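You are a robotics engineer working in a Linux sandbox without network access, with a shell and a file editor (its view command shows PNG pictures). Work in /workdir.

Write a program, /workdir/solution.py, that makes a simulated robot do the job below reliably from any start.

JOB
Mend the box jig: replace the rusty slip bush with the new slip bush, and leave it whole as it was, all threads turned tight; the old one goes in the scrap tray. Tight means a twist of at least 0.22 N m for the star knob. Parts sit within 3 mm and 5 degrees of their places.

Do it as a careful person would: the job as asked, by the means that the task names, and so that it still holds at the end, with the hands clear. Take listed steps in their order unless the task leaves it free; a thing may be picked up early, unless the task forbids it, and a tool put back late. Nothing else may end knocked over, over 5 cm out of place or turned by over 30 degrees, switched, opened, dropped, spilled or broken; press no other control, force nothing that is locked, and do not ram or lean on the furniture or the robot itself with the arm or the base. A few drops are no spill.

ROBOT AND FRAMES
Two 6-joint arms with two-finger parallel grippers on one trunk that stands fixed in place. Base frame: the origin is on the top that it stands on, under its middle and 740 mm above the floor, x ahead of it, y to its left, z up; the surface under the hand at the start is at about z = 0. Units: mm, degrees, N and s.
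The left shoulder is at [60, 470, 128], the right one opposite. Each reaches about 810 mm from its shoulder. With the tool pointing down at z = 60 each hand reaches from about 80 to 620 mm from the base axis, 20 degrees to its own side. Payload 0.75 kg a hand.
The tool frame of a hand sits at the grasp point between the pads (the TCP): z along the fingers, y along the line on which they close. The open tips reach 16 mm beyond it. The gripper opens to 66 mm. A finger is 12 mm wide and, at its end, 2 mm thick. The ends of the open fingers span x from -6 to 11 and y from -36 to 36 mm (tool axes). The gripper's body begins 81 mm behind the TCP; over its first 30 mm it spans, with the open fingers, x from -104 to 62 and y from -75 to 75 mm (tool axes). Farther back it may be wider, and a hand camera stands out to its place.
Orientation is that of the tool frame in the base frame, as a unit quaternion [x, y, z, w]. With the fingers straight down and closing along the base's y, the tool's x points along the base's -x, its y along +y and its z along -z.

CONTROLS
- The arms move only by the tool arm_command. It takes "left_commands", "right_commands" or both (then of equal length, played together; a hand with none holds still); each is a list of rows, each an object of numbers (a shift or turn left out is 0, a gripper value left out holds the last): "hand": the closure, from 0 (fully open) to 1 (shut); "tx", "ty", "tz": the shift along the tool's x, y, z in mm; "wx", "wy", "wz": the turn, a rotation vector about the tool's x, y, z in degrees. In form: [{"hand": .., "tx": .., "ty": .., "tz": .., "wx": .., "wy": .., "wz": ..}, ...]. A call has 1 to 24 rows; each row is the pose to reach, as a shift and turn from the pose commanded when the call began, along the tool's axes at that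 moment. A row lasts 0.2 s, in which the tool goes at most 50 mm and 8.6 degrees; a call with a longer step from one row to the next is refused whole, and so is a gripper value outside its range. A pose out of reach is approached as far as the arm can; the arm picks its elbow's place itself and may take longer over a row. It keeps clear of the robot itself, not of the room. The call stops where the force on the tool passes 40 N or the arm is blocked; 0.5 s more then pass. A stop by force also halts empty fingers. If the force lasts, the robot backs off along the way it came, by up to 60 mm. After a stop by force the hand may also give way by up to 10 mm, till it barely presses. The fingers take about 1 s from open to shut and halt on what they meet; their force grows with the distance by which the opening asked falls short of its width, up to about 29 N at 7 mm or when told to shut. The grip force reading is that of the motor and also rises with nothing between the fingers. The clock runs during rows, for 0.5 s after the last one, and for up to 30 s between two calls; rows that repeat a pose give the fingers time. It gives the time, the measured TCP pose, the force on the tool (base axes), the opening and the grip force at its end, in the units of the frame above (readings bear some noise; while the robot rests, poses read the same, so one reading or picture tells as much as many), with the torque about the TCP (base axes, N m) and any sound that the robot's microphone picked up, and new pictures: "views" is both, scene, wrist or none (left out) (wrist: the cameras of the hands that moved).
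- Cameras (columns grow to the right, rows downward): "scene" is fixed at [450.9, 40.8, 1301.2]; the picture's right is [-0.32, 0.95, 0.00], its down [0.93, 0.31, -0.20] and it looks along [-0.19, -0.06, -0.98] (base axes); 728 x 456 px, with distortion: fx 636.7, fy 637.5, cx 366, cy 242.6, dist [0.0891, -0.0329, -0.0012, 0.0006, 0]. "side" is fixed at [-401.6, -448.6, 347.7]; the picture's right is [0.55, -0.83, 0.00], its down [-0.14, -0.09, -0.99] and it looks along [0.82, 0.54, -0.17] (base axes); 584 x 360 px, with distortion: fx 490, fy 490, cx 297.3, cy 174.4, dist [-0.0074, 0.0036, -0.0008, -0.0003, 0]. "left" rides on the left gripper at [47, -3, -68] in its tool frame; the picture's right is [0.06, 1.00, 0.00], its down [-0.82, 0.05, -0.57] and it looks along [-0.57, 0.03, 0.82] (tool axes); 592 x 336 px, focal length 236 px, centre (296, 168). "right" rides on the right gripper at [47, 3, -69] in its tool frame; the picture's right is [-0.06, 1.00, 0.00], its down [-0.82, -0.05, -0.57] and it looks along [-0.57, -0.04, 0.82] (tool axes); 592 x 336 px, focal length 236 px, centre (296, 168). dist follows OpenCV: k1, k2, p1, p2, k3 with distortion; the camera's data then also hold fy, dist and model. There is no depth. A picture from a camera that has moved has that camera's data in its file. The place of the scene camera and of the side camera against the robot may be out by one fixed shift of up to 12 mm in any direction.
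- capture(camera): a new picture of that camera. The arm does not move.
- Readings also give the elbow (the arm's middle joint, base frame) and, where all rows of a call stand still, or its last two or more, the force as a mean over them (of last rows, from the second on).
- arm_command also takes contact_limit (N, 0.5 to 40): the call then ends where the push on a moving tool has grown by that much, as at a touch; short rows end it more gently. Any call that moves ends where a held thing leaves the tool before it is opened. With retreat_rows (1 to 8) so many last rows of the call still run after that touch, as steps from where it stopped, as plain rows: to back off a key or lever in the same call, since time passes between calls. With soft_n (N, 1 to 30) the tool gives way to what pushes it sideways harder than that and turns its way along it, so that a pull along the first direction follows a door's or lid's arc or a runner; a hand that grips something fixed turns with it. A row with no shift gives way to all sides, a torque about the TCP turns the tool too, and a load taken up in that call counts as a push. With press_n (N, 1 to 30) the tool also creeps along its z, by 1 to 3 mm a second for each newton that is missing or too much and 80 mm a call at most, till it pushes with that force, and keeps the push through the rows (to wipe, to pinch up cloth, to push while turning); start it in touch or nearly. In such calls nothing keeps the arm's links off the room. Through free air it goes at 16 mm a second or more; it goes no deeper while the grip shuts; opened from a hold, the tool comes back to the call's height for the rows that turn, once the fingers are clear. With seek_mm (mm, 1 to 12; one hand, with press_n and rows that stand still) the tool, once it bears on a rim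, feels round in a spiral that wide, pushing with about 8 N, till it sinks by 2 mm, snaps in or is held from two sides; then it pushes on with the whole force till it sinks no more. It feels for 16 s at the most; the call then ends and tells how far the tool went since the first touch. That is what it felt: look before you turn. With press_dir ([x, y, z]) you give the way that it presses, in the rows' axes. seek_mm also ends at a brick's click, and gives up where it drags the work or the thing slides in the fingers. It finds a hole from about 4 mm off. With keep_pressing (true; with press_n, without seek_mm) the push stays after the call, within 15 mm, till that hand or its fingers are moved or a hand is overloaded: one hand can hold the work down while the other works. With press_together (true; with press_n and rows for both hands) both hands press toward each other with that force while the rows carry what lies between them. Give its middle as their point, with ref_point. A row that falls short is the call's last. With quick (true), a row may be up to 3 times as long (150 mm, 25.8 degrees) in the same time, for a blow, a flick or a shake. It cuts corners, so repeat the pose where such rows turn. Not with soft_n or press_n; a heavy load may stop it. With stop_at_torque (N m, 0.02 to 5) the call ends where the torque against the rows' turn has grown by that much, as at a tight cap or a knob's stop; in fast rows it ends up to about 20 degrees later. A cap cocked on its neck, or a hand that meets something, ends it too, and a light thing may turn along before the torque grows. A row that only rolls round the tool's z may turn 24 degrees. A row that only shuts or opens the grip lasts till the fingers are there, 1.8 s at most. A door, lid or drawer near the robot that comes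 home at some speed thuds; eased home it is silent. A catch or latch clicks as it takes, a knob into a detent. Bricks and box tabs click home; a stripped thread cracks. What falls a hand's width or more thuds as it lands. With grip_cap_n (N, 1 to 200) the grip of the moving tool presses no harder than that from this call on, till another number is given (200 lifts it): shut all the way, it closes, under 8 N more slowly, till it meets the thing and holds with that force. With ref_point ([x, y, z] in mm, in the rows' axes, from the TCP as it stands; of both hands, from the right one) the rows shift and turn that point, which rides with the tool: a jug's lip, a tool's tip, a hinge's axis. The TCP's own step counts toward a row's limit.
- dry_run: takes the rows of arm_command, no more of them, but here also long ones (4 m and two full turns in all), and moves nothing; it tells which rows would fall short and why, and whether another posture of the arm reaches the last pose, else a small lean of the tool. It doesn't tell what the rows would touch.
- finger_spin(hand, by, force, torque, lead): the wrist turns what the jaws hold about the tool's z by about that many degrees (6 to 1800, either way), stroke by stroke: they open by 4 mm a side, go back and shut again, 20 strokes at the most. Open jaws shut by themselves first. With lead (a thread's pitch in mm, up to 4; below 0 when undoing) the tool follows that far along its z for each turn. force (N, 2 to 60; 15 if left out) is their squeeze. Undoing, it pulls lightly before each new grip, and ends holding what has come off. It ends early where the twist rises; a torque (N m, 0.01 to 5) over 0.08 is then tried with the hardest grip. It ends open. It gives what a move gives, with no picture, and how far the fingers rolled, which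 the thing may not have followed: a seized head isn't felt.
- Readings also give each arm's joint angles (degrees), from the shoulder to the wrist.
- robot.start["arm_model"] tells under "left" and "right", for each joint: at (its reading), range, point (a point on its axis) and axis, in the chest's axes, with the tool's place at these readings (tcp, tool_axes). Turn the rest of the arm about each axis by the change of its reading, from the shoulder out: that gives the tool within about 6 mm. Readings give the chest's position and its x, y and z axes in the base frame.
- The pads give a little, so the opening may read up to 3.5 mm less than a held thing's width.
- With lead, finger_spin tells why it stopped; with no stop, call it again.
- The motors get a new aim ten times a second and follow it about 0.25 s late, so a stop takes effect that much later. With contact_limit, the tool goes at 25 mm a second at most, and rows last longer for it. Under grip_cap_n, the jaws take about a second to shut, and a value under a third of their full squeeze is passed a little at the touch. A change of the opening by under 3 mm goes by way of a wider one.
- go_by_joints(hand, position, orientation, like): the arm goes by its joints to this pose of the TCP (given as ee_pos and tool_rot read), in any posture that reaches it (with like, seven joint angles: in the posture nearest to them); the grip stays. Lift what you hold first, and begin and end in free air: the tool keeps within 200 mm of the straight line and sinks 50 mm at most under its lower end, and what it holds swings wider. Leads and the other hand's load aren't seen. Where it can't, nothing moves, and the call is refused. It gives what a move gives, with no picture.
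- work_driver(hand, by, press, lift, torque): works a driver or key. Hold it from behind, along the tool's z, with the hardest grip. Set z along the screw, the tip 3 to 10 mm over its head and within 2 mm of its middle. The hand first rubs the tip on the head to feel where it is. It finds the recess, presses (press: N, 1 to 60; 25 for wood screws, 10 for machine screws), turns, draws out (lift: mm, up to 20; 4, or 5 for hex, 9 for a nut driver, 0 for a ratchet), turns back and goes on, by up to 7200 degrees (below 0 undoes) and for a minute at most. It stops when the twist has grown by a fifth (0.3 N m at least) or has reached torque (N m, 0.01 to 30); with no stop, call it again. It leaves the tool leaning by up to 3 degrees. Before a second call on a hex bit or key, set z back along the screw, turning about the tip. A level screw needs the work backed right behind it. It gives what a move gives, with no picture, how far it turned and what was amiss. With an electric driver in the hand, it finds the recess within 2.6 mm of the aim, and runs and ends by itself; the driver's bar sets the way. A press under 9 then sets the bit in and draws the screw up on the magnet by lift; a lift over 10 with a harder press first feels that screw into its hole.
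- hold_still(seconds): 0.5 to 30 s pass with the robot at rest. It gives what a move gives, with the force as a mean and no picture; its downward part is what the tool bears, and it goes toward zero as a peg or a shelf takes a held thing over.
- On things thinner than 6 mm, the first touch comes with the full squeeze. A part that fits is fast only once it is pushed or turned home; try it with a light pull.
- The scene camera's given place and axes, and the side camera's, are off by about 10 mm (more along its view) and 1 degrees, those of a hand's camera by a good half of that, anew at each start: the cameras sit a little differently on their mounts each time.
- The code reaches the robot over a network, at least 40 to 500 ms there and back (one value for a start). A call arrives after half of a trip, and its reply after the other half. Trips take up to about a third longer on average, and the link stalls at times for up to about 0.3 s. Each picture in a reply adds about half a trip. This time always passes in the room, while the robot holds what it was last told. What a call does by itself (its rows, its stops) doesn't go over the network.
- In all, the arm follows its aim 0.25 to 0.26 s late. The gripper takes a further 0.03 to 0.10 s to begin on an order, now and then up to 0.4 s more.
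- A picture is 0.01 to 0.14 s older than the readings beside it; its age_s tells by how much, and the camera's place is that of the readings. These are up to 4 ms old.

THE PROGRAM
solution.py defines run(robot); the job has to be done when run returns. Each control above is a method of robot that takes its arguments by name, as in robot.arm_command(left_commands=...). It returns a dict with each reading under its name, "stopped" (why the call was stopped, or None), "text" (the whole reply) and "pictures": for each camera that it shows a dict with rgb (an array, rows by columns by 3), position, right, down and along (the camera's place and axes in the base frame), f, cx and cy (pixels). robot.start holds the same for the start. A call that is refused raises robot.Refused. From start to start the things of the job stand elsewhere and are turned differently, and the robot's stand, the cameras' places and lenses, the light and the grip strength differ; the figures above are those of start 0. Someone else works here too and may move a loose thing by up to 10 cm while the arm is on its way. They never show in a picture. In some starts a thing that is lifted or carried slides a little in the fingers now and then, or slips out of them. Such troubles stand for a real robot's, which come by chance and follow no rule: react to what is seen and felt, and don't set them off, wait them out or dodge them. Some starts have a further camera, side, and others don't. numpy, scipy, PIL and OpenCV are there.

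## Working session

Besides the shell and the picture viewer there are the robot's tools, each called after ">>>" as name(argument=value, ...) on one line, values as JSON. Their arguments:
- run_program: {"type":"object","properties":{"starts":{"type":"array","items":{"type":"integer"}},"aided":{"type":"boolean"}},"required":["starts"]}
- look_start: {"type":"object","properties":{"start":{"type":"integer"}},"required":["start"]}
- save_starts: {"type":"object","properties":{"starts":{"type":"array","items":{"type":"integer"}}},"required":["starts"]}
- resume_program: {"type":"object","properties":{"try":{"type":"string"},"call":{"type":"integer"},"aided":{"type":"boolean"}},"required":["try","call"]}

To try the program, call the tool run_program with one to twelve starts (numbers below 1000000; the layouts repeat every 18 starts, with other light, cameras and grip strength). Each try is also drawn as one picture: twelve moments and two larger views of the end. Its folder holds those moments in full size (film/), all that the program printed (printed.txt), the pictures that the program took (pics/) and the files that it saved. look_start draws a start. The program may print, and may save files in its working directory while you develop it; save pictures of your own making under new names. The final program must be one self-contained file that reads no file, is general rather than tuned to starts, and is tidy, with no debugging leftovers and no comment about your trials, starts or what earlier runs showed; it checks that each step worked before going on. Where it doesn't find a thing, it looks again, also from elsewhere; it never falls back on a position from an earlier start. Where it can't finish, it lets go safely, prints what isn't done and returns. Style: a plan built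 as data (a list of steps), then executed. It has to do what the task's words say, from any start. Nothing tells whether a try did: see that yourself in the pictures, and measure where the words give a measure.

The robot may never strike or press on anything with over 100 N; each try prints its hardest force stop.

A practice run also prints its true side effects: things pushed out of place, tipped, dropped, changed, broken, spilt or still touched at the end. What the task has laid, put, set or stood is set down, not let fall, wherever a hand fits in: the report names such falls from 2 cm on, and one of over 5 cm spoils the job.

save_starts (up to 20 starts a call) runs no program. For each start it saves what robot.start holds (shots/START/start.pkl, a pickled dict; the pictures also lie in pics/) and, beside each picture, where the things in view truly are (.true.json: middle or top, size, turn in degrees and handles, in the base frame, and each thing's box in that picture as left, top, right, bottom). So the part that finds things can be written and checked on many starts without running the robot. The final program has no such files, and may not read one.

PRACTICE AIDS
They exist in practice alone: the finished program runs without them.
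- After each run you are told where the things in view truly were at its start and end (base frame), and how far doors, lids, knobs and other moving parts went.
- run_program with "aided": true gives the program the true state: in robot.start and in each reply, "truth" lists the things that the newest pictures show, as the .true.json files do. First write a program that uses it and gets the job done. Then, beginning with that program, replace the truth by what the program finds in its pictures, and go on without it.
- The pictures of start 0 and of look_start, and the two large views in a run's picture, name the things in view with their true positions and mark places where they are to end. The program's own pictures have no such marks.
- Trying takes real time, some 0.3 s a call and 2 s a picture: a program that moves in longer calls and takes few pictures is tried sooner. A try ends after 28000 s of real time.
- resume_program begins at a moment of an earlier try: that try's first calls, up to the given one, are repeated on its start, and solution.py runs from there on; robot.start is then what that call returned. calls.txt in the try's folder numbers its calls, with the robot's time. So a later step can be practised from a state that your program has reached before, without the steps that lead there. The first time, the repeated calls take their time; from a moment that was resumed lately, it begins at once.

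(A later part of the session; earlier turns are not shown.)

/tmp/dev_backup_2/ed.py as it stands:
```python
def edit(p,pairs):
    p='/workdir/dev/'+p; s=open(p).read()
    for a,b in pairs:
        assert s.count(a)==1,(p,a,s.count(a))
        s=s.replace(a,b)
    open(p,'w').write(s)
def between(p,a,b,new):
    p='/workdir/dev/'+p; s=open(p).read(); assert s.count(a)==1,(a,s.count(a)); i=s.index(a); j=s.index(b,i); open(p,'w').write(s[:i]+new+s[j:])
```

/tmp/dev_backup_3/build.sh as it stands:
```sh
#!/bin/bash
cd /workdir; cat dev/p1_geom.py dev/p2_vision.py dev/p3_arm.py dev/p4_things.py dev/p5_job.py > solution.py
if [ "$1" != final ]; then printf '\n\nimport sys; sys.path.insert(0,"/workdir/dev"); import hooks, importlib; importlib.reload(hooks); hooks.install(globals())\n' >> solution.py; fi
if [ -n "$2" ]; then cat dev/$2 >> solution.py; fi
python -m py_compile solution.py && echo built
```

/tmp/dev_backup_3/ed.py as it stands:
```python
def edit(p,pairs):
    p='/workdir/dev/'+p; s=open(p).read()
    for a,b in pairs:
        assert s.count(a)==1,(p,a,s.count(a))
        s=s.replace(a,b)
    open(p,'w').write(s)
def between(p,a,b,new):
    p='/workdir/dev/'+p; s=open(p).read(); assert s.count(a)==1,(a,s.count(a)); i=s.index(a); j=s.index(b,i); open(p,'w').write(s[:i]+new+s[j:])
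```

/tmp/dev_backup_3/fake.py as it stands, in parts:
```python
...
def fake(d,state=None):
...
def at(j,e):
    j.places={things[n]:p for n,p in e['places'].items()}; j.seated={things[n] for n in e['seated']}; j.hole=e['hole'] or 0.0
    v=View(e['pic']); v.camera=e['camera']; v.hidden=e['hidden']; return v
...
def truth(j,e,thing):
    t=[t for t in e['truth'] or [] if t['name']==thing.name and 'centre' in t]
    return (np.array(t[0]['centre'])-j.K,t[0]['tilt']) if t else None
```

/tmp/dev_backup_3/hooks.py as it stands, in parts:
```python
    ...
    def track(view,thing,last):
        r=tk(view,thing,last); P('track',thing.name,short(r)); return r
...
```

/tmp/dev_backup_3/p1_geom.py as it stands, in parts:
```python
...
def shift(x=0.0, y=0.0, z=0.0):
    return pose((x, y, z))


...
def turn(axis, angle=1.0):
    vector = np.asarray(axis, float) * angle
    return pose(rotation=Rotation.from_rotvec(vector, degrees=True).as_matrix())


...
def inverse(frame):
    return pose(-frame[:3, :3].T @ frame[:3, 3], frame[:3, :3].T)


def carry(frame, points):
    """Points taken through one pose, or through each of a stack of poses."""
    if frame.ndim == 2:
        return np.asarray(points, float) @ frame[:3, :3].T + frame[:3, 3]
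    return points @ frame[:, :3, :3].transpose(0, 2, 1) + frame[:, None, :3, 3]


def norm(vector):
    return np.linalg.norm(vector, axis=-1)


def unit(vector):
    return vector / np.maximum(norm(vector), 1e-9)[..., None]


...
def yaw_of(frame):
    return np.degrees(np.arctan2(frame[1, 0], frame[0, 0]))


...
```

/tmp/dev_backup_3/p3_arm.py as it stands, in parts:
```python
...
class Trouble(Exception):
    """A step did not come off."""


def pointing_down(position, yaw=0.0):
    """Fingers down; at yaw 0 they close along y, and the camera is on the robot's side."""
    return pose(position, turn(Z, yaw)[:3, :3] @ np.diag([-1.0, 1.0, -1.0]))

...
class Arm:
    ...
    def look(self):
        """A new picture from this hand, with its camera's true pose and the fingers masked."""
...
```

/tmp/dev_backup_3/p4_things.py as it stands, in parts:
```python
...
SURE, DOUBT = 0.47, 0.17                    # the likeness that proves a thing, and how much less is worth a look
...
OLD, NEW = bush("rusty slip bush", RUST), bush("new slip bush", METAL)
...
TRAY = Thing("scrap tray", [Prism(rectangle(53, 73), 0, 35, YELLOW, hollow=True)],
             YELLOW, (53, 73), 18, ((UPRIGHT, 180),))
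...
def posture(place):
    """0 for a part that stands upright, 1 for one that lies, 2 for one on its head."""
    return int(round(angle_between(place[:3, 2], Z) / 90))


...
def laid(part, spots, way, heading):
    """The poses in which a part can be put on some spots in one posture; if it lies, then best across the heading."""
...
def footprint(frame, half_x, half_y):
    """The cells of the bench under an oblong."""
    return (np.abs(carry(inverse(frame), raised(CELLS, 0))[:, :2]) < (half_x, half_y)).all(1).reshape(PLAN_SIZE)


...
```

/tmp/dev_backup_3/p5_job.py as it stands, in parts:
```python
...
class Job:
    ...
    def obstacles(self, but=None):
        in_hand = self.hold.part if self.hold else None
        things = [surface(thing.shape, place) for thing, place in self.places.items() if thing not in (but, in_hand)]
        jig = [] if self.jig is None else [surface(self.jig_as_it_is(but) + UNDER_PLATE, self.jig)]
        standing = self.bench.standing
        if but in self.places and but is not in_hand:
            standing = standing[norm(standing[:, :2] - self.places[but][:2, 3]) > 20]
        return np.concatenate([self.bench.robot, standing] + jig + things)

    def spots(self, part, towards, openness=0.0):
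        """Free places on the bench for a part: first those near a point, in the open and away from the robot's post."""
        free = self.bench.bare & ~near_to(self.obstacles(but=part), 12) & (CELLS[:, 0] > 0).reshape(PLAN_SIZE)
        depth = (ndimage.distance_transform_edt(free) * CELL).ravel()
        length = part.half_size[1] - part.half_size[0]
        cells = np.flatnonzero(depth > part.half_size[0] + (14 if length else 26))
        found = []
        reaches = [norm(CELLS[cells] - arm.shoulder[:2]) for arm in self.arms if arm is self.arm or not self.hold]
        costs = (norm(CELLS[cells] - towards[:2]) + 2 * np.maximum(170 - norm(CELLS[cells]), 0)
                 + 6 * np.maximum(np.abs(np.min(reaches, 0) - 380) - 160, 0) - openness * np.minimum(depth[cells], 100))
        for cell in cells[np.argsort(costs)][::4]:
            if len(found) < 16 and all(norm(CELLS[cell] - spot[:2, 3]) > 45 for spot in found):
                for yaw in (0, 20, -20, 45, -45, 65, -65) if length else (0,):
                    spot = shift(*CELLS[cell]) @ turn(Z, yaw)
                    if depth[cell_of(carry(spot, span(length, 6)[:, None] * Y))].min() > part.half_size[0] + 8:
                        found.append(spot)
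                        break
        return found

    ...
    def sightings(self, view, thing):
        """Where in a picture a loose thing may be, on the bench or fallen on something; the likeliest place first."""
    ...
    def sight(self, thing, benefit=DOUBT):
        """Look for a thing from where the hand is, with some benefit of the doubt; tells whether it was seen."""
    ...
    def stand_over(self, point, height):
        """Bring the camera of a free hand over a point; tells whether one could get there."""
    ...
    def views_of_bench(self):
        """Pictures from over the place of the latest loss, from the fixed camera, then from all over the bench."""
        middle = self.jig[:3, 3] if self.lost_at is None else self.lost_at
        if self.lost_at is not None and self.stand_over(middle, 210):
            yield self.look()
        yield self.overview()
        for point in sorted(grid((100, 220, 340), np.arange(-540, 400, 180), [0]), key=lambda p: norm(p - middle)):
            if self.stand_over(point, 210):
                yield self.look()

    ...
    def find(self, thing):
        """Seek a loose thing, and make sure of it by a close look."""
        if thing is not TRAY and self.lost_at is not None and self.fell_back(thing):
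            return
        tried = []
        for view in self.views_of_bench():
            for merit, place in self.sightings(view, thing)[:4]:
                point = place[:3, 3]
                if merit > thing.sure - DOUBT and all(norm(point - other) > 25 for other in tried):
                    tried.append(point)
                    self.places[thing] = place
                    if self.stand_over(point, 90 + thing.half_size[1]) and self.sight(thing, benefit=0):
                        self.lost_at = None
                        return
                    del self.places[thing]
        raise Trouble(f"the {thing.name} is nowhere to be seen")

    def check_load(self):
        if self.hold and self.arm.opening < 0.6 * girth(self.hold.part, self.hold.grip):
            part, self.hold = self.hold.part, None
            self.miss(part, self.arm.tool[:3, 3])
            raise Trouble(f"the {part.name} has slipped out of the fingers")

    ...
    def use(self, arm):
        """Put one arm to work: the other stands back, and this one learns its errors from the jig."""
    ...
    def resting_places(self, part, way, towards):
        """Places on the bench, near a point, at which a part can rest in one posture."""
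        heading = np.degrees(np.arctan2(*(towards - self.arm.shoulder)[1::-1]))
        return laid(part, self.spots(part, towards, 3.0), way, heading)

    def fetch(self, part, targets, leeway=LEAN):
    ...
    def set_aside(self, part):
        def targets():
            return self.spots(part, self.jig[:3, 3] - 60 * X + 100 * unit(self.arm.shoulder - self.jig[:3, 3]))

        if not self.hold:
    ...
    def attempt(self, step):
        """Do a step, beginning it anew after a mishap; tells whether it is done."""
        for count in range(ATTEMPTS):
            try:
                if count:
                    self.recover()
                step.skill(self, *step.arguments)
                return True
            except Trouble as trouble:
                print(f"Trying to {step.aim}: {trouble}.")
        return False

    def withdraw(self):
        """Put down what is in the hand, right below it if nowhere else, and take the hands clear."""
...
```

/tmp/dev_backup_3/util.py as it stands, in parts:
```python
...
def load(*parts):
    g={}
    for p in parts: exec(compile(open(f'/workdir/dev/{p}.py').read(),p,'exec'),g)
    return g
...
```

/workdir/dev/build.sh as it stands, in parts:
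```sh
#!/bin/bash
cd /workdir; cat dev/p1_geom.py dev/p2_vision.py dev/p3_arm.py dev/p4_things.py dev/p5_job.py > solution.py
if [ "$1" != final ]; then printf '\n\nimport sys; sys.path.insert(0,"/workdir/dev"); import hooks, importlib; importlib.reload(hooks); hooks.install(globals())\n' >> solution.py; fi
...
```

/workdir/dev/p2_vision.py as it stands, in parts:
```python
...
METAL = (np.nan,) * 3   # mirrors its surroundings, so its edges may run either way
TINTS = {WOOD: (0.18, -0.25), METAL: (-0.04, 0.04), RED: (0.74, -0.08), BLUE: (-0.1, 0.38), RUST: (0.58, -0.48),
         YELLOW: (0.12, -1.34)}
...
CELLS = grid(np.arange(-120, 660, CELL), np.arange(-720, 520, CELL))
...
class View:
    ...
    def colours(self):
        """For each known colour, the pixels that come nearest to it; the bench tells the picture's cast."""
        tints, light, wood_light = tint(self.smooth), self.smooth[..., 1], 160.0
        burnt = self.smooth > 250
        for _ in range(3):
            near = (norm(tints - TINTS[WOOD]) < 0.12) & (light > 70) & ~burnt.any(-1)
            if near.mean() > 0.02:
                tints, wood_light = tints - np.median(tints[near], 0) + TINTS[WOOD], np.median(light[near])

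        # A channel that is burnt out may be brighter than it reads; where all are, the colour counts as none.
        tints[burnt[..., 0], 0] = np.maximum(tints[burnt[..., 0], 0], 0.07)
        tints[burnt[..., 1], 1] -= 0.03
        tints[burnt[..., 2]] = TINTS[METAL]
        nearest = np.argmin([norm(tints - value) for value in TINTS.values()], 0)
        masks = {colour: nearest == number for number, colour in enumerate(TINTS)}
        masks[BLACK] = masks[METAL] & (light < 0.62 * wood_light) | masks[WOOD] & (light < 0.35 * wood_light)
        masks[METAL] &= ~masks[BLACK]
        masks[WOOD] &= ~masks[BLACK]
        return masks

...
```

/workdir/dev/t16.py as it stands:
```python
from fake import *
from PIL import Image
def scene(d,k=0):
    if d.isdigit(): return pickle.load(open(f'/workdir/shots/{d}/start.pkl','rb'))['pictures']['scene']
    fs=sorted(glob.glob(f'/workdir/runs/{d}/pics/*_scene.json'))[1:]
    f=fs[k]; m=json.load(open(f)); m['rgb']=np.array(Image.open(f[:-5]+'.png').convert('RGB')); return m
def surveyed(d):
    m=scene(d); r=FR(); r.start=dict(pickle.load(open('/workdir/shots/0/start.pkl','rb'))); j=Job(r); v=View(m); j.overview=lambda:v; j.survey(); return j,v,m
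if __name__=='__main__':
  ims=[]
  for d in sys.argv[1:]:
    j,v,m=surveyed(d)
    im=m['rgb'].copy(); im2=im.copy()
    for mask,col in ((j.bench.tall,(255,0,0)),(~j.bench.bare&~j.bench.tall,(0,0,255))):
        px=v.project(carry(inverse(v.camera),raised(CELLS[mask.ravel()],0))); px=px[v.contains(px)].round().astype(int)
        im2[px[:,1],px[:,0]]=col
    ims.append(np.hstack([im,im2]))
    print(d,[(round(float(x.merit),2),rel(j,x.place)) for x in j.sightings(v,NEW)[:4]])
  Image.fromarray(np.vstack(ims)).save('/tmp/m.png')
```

View /tmp/m.png

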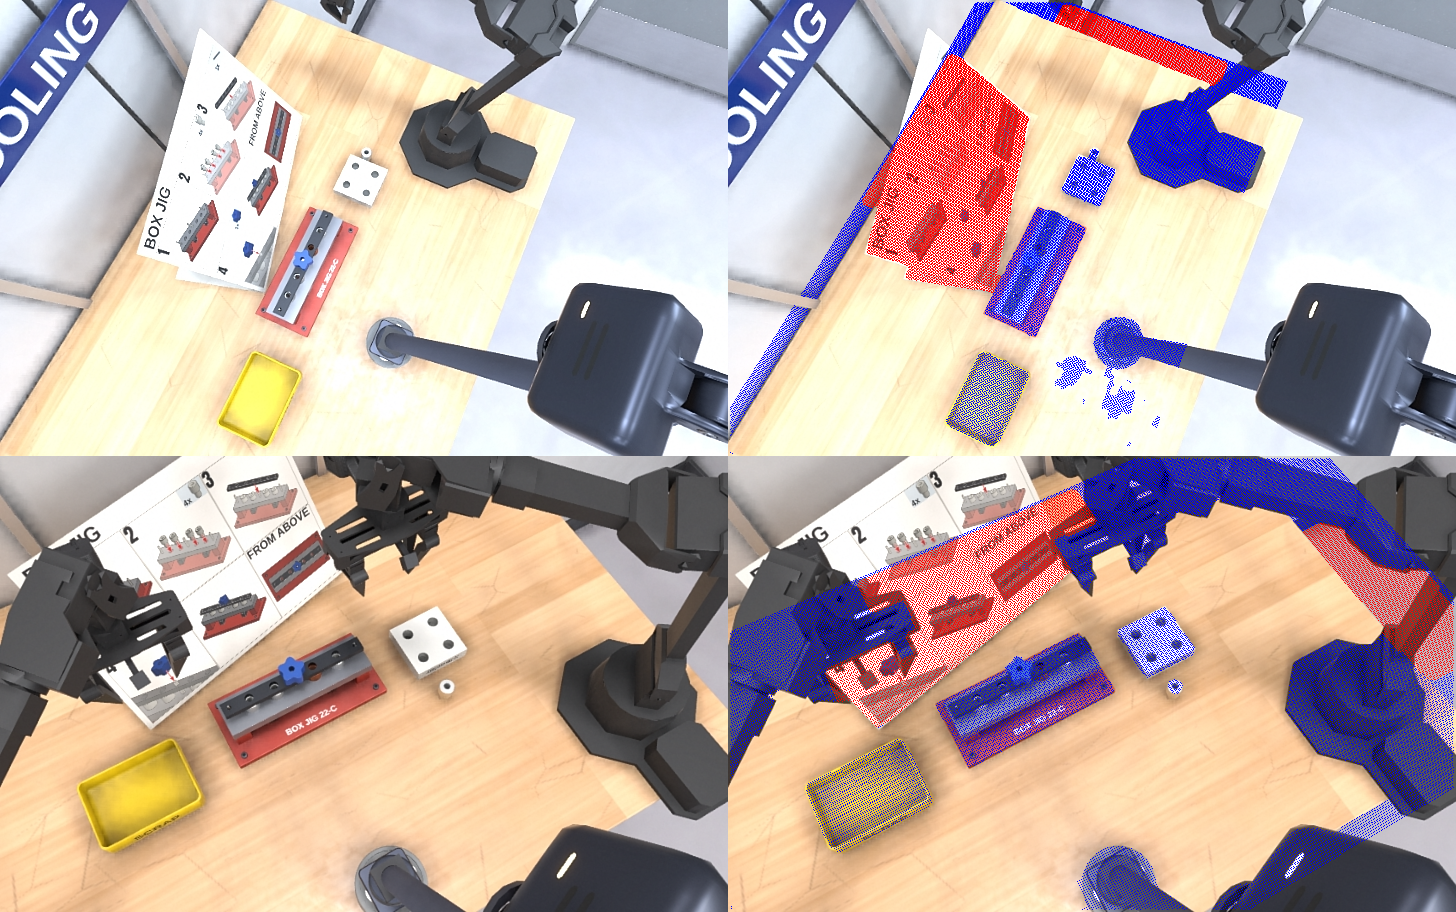

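```bash
cd /workdir/dev; python - <<'E'
from ed import *
edit('p2_vision.py',[("tints[burnt[..., 2]] = TINTS[METAL]","tints[burnt[..., 1:].all(-1)] = TINTS[METAL]")])
E
cat > t18.py <<'E'
from t16 import *
from multiprocessing import Pool
def one(s):
    T=json.load(open(glob.glob(f'/workdir/shots/{s}/pics/*scene.true.json')[0])); T=T if isinstance(T,list) else T['things']
    tr={t['name']:t for t in T if 'centre' in t}
    try: j,v,m=surveyed(str(s))
    except Trouble as e: return f'{s} !! {e}'
    if 'star knob' not in tr: return f'{s} no knob'
    K=np.array(tr['star knob']['centre'])*(1,1,0); off=j.jig[:3,3]-K
    o=f'{s} jigoff {off[:2].round()} yaw {yaw_of(j.jig):.1f}'
    blk=footprint(j.jig@shift(-25,-237),30,30); o+=f' block bare {j.bench.bare[blk].mean():.2f}'; bad=j.bench.bare[blk].mean()>0.1
    if 'leaflet' in tr:
        L=tr['leaflet']; f=footprint(shift(*(np.array(L['centre'])+off)[:2])@turn(Z,L['yaw']+90),50,150)
        o+=f' leaflet bare {j.bench.bare[f].mean():.2f} tall {j.bench.tall[f].mean():.2f}'; bad|=j.bench.bare[f].mean()>0.05
    if 'new slip bush' in tr:
        r=j.sightings(v,NEW); want=np.array(tr['new slip bush']['centre'])-K
        d=[norm(carry(inverse(j.jig)@x.place,(0,0,18))-want) for x in r]; k=int(np.argmin(d)) if d else -1
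        ok=d and d[k]<15; o+=f' NEW rank {k if ok else None} merit {r[k].merit if ok else 0:.2f}'; bad|=not ok or k>0
        o+=' false '+str([(round(float(x.merit),2),x.place[:2,3].round().tolist(),posture(x.place)) for x,e in zip(r,d) if e>15 and x.merit>0.45][:3])
    return ('** ' if bad else '   ')+o
if __name__=='__main__':
    ss=[int(x) for x in sys.argv[1:]] or sorted(int(x) for x in os.listdir('/workdir/shots'))
    cv2.setNumThreads(1)
    with Pool(2) as p:
        for l in p.imap(one,ss): print(l,flush=True)
E
python t18.py > /tmp/t18.txt; grep -v "^   " /tmp/t18.txt; grep -c . /tmp/t18.txt; grep "^   " /tmp/t18.txt | grep -v "false \[\]" | cut -d' ' -f4,18- | cut -c1-150
```

```text
** 0 jigoff [ -8. -12.] yaw 1.5 block bare 0.00 leaflet bare 0.00 tall 1.00 NEW rank 1 merit 0.76 false []
** 7 jigoff [-9.  1.] yaw -0.2 block bare 0.00 leaflet bare 0.00 tall 0.84 NEW rank 1 merit 0.65 false []
** 8 jigoff [-8.  2.] yaw -0.0 block bare 0.00 leaflet bare 0.00 tall 0.89 NEW rank 1 merit 0.73 false []
** 15 jigoff [  2. -29.] yaw -0.8 block bare 0.00 leaflet bare 0.00 tall 1.00 NEW rank 1 merit 0.58 false [(0.46, [34.0, -63.0], 1)]
** 17 jigoff [10. -4.] yaw -0.1 block bare 0.00 leaflet bare 0.00 tall 0.66 NEW rank 1 merit 0.51 false [(0.53, [12.0, -18.0], 1)]
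** 18 jigoff [ 1. 10.] yaw 0.7 block bare 0.00 leaflet bare 0.00 tall 0.74 NEW rank 1 merit 0.79 false []
** 25 jigoff [-4.  3.] yaw 0.6 block bare 0.00 leaflet bare 0.00 tall 0.96 NEW rank 1 merit 0.54 false []
** 34 jigoff [17. 18.] yaw -0.2 block bare 0.00 leaflet bare 0.00 tall 1.00 NEW rank 1 merit 0.61 false [(0.65, [47.0, 63.0], 1)]
** 35 jigoff [ 11. -21.] yaw 0.8 block bare 0.00 leaflet bare 0.00 tall 0.88 NEW rank 1 merit 0.81 false []
** 60 jigoff [19.  5.] yaw 0.4 block bare 0.00 leaflet bare 0.00 tall 1.00 NEW rank None merit 0.00 false [(0.48, [13.0, 36.0], 2), (0.46, [335.0, -542.0], 1)]
** 61 jigoff [-11. -12.] yaw -0.7 block bare 0.00 leaflet bare 0.00 tall 0.97 NEW rank 1 merit 0.56 false []
** 62 jigoff [-14.  14.] yaw 0.1 block bare 0.00 leaflet bare 0.00 tall 0.58 NEW rank 1 merit 0.73 false [(0.49, [336.0, -177.0], 1)]
** 67 jigoff [-33.   8.] yaw -0.1 block bare 0.00 leaflet bare 0.00 tall 0.82 NEW rank 1 merit 0.60 false [(0.61, [5.0, 50.0], 1)]
** 69 jigoff [ 1. -4.] yaw -0.1 block bare 0.00 leaflet bare 0.00 tall 0.99 NEW rank 1 merit 0.67 false []
** 77 jigoff [ 8. -2.] yaw -0.1 block bare 0.00 leaflet bare 0.00 tall 0.94 NEW rank 1 merit 0.62 false []
** 87 jigoff [  6. -12.] yaw -0.4 block bare 0.00 leaflet bare 0.00 tall 0.97 NEW rank 1 merit 0.69 false []
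** 89 jigoff [-13. -14.] yaw 0.9 block bare 0.00 leaflet bare 0.00 tall 0.79 NEW rank None merit 0.00 false []
** 95 jigoff [-4. -4.] yaw 0.2 block bare 0.00 leaflet bare 0.00 tall 0.83 NEW rank 1 merit 0.63 false [(0.5, [444.0, -259.0], 1)]
** 98 jigoff [-13.  12.] yaw -0.2 block bare 0.00 leaflet bare 0.00 tall 0.99 NEW rank 1 merit 0.60 false []
** 103 jigoff [ 7. 11.] yaw -0.0 block bare 0.00 leaflet bare 0.00 tall 0.47 NEW rank 2 merit 0.43 false []
** 112 jigoff [28. 36.] yaw 0.2 block bare 0.00 leaflet bare 0.00 tall 0.84 NEW rank 1 merit 0.60 false [(0.66, [432.0, 243.0], 1), (0.53, [464.0, 199.0], 1), (0.51, [64.0, 60.0], 2)]
** 113 jigoff [10.  8.] yaw 0.3 block bare 0.00 leaflet bare 0.00 tall 0.72 NEW rank 3 merit 0.49 false [(0.52, [19.0, 20.0], 1), (0.5, [35.0, 36.0], 1), (0.49, [478.0, 132.0], 1)]
** 115 jigoff [-1. 14.] yaw 0.6 block bare 0.00 leaflet bare 0.00 tall 0.98 NEW rank 1 merit 0.59 false [(0.49, [-31.0, 57.0], 1), (0.48, [-0.0, 44.0], 2)]
98
2 NEW rank 0 merit 0.61 false [(0.55, [28.0, -39.0], 1), (0.46, [-1.0, -57.0], 1)]
3 0.83 false [(0.49, [-8.0, -48.0], 2), (0.49, [-37.0, -34.0], 2)]
4 0.64 NEW rank 0 merit 0.78 false [(0.52, [-30.0, -50.0], 2)]
5 0.74 NEW rank 0 merit 0.67 false [(0.47, [-26.0, -37.0], 2)]
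9 1.00 NEW rank 0 merit 0.62 false [(0.54, [-4.0, -47.0], 2)]
10 NEW rank 0 merit 0.76 false [(0.48, [471.0, -245.0], 1)]
11 0.63 NEW rank 0 merit 0.68 false [(0.48, [10.0, -30.0], 1)]
12 0.99 NEW rank 0 merit 0.68 false [(0.49, [478.0, -333.0], 1)]
13 NEW rank 0 merit 0.53 false [(0.5, [37.0, -39.0], 1)]
19 1.00 NEW rank 0 merit 0.58 false [(0.49, [41.0, 14.0], 2), (0.49, [31.0, -15.0], 1)]
20 1.00 NEW rank 0 merit 0.74 false [(0.56, [-25.0, -41.0], 1), (0.53, [50.0, -9.0], 1), (0.52, [427.0, -377.0], 1)]
21 0.82 NEW rank 0 merit 0.84 false [(0.49, [-116.0, 343.0], 1)]
22 NEW rank 0 merit 0.74 false [(0.66, [366.0, 161.0], 1)]
24 0.73 NEW rank 0 merit 0.64 false [(0.46, [480.0, -195.0], 1)]
31 NEW rank 0 merit 0.57 false [(0.55, [20.0, 50.0], 2), (0.48, [9.0, 48.0], 2)]
33 NEW rank 0 merit 0.54 false [(0.53, [341.0, -599.0], 1), (0.52, [20.0, 15.0], 1)]
39 1.00 NEW rank 0 merit 0.82 false [(0.51, [-10.0, 46.0], 1)]
56 NEW rank 0 merit 0.66 false [(0.58, [39.0, -28.0], 2), (0.57, [-90.0, 145.0], 1), (0.49, [329.0, 12.0], 1)]
57 0.73 false [(0.47, [7.0, 58.0], 1)]
63 NEW rank 0 merit 0.72 false [(0.45, [151.0, -220.0], 1)]
64 0.72 NEW rank 0 merit 0.74 false [(0.49, [-12.0, -42.0], 2)]
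65 tall 0.77 NEW rank 0 merit 0.67 false [(0.46, [-13.0, 38.0], 2)]
70 1.00 NEW rank 0 merit 0.54 false [(0.49, [23.0, 36.0], 2)]
71 0.61 NEW rank 0 merit 0.64 false [(0.46, [-44.0, -2.0], 2)]
72 NEW rank 0 merit 0.66 false [(0.56, [-15.0, -61.0], 2), (0.54, [3.0, -28.0], 1), (0.48, [5.0, -24.0], 1)]
74 NEW rank 0 merit 0.66 false [(0.47, [21.0, -47.0], 1)]
76 NEW rank 0 merit 0.64 false [(0.52, [23.0, 37.0], 2), (0.5, [-4.0, 50.0], 2)]
78 tall 0.99 NEW rank 0 merit 0.63 false [(0.48, [2.0, 51.0], 2), (0.47, [-10.0, 54.0], 2)]
81 0.54 NEW rank 0 merit 0.67 false [(0.54, [53.0, 3.0], 2), (0.52, [340.0, -267.0], 1)]
82 NEW rank 0 merit 0.76 false [(0.45, [336.0, -243.0], 1)]
83 0.63 NEW rank 0 merit 0.80 false [(0.55, [465.0, 98.0], 1), (0.49, [473.0, 42.0], 1)]
90 tall 0.63 NEW rank 0 merit 0.81 false [(0.49, [-71.0, -36.0], 1)]
93 0.99 NEW rank 0 merit 0.80 false [(0.45, [-19.0, 62.0], 1)]
94 tall 0.85 NEW rank 0 merit 0.81 false [(0.46, [-17.0, -9.0], 1)]
96 0.65 NEW rank 0 merit 0.62 false [(0.49, [493.0, -66.0], 1), (0.47, [509.0, -16.0], 1)]
101 1.00 NEW rank 0 merit 0.76 false [(0.54, [29.0, 32.0], 2), (0.52, [22.0, -55.0], 1), (0.48, [326.0, -339.0], 1)]
102 0.68 NEW rank 0 merit 0.62 false [(0.47, [-54.0, 10.0], 1)]
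104 NEW rank 0 merit 0.56 false [(0.5, [15.0, 58.0], 2)]
105 NEW rank 0 merit 0.74 false [(0.46, [-42.0, -27.0], 2)]
106 NEW rank 0 merit 0.64 false [(0.49, [28.0, -48.0], 1)]
109 1.00 NEW rank 0 merit 0.58 false [(0.51, [47.0, 34.0], 1), (0.49, [12.0, 45.0], 2)]
110 0.51 NEW rank 0 merit 0.72 false [(0.52, [356.0, -191.0], 1)]
111 1.00 NEW rank 0 merit 0.82 false [(0.52, [-101.0, -49.0], 1)]
114 NEW rank 0 merit 0.58 false [(0.46, [-88.0, -22.0], 1), (0.45, [523.0, -186.0], 1)]
117 0.68 NEW rank 0 merit 0.86 false [(0.57, [314.0, -270.0], 1)]
118 NEW rank 0 merit 0.74 false [(0.46, [494.0, -12.0], 1), (0.46, [-124.0, -271.0], 1)]
```

```bash
cd /workdir/dev; python - <<'E'
from ed import *
edit('p5_job.py',[
("""        return np.concatenate([self.bench.robot, standing] + jig + things)
""","""        return np.concatenate([self.bench.robot + self.arm.error[6:], standing] + jig + things)
"""),
("""    def spots(self, part, towards, openness=0.0):
        \"\"\"Free places on the bench for a part: first those near a point, in the open and away from the robot's post.\"\"\"
""","""    def nearest_arm(self, place):
        return min(self.arms, key=lambda arm: norm(arm.shoulder - place[:3, 3]))

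    def spots(self, part, towards, arms, openness=0.0):
        \"\"\"Free places on the bench for a part: first those near a point, in the open and in easy reach of the arms.\"\"\"
"""),
("""        reaches = [norm(CELLS[cells] - arm.shoulder[:2]) for arm in self.arms if arm is self.arm or not self.hold]
        costs = (norm(CELLS[cells] - towards[:2]) + 2 * np.maximum(170 - norm(CELLS[cells]), 0)
                 + 6 * np.maximum(np.abs(np.min(reaches, 0) - 380) - 160, 0) - openness * np.minimum(depth[cells], 100))
""","""        strain = sum(np.maximum(np.abs(norm(CELLS[cells] - arm.shoulder[:2]) - 380) - 160, 0) for arm in arms)
        costs = (norm(CELLS[cells] - towards[:2]) + 2 * np.maximum(170 - norm(CELLS[cells]), 0)
                 + 6 * strain - openness * np.minimum(depth[cells], 100))
"""),
("""        \"\"\"Places on the bench, near a point, at which a part can rest in one posture.\"\"\"
        heading = np.degrees(np.arctan2(*(towards - self.arm.shoulder)[1::-1]))
        return laid(part, self.spots(part, towards, 3.0), way, heading)
""","""        \"\"\"Places near a point at which a part can rest in one posture, and from which it can be taken further.\"\"\"
        giver = self.arm if self.hold else self.nearest_arm(self.places[part])
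        taker = self.nearest_arm(self.places.get(TRAY, self.jig) if part is OLD else self.jig)
        heading = np.degrees(np.arctan2(*(towards - giver.shoulder)[1::-1]))
        return laid(part, self.spots(part, towards, {giver, taker}, 3.0), way, heading)
"""),
("""            return self.spots(part, self.jig[:3, 3] - 60 * X + 100 * unit(self.arm.shoulder - self.jig[:3, 3]))
""","""            middle = self.jig[:3, 3]
            return self.spots(part, middle - 60 * X + 100 * unit(self.arm.shoulder - middle), [self.arm])
"""),
])
E
cat > t19.py <<'E'
from fake import *
from multiprocessing import Pool
def one(d):
    j=fake(d); L=pickle.load(open(d+'/log.pkl','rb')); out=[]
    for i,e in enumerate(L):
        t=truth(j,e,NEW)
        if t is None or NEW.name not in e['places'] or NEW.name in e['seated'] or e['hold']: continue
        v=at(j,e); p=j.places[NEW]
        if posture(p)!=0 or norm(carry(p,NEW.middle)-v.camera[:3,3])>260 or norm(carry(inverse(j.jig)@p,NEW.middle)-t[0])>12: continue
        right=track(v,NEW,p).merit
        if right<0.3: continue
        flip=track(v,NEW,p@NEW.rests[2][0]).merit
        lie=max(track(v,NEW,p@turn(Z,a)@NEW.rests[1][0]).merit for a in range(0,360,45))
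        out.append(f'{d[-7:]} {i} dist {norm(p[:3,3]-v.camera[:3,3]):.0f} right {right:.2f} flip {flip:.2f} lie {lie:.2f}')
    return out
if __name__=='__main__':
    cv2.setNumThreads(1)
    with Pool(2) as p:
        for l in p.imap(one,sorted(glob.glob('/workdir/runs/020_*'))): print('\n'.join(l[:4]),flush=True)
E
python t19.py
```

```text
start48 2 dist 174 right 0.68 flip 0.22 lie 0.15
start48 3 dist 217 right 0.51 flip 0.15 lie 0.15
start48 4 dist 205 right 0.44 flip 0.09 lie 0.18
start48 5 dist 204 right 0.48 flip 0.15 lie 0.12
start49 2 dist 174 right 0.67 flip 0.14 lie 0.15
start49 6 dist 250 right 0.38 flip 0.13 lie 0.20
start49 7 dist 251 right 0.38 flip 0.16 lie 0.18
start49 8 dist 251 right 0.37 flip 0.19 lie 0.20
start50 2 dist 180 right 0.67 flip 0.22 lie 0.29
start50 21 dist 215 right 0.51 flip 0.09 lie 0.29
start50 28 dist 184 right 0.66 flip 0.16 lie 0.20
start50 29 dist 144 right 0.69 flip 0.15 lie 0.31
start51 28 dist 177 right 0.57 flip 0.19 lie 0.14
start51 29 dist 136 right 0.56 flip 0.13 lie 0.13
start52 2 dist 174 right 0.64 flip 0.19 lie 0.15
start52 28 dist 176 right 0.62 flip 0.21 lie 0.17
start52 29 dist 137 right 0.73 flip 0.12 lie 0.19
start53 2 dist 178 right 0.49 flip 0.15 lie 0.20
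start53 3 dist 219 right 0.53 flip 0.16 lie 0.20
start53 4 dist 192 right 0.36 flip 0.07 lie 0.17
start53 5 dist 192 right 0.47 flip 0.11 lie 0.15
start54 2 dist 172 right 0.76 flip 0.37 lie 0.30
start54 4 dist 197 right 0.65 flip 0.14 lie 0.21
start54 5 dist 196 right 0.67 flip 0.20 lie 0.20
start54 6 dist 196 right 0.66 flip 0.15 lie 0.22
start55 2 dist 179 right 0.58 flip 0.28 lie 0.12
start55 28 dist 183 right 0.55 flip 0.12 lie 0.15
start55 29 dist 143 right 0.57 flip 0.11 lie 0.13
start56 8 dist 176 right 0.63 flip 0.21 lie 0.25
start56 32 dist 178 right 0.64 flip 0.18 lie 0.16
start56 33 dist 140 right 0.67 flip 0.17 lie 0.18
start57 30 dist 118 right 0.33 flip 0.08 lie 0.00
start57 31 dist 183 right 0.71 flip 0.26 lie 0.17
start57 32 dist 144 right 0.65 flip 0.19 lie 0.18
start58 2 dist 177 right 0.62 flip 0.27 lie 0.10
start58 28 dist 180 right 0.67 flip 0.13 lie 0.14
start58 29 dist 140 right 0.67 flip 0.12 lie 0.11
start59 27 dist 181 right 0.66 flip 0.21 lie 0.13
start59 28 dist 138 right 0.73 flip 0.13 lie 0.20
```

```bash
cd /workdir/dev; python - <<'E'
from ed import *
edit('p3_arm.py',[('''    """A step did not come off."""
''','''    """A step did not come off."""


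class Lost(Trouble):
    """A thing is nowhere to be seen, so that another attempt is of no use."""
''')])
between('p5_job.py','''        tried = []
        for view in self.views_of_bench():''','''    def check_load(self):''','''        for benefit in (0, DOUBT / 2):
            tried = []
            for view in self.views_of_bench():
                for merit, place in self.sightings(view, thing)[:4]:
                    point = place[:3, 3]
                    if merit > thing.sure - DOUBT and all(norm(point - other) > 25 for other in tried):
                        tried.append(point)
                        if self.confirm(thing, place, benefit):
                            return
        raise Lost(f"the {thing.name} is nowhere to be seen")

    def confirm(self, thing, place, benefit):
        """Tells whether a close look shows a thing at about this place."""
        self.places[thing] = place
        if self.stand_over(place[:3, 3], 90 + thing.half_size[1]) and self.sight(thing, benefit):
            self.lost_at = None
        else:
            del self.places[thing]
        return thing in self.places

''')
edit('p5_job.py',[('''                print(f"Trying to {step.aim}: {trouble}.")
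''','''                print(f"Trying to {step.aim}: {trouble}.")
                if isinstance(trouble, Lost):
                    break
'''),('''        """Seek a loose thing, and make sure of it by a close look."""''','''        """Seek a loose thing all over the bench, and then once more with less proof asked of it."""''')])
E
./build.sh dev xdrop.py
```

```text
built
```

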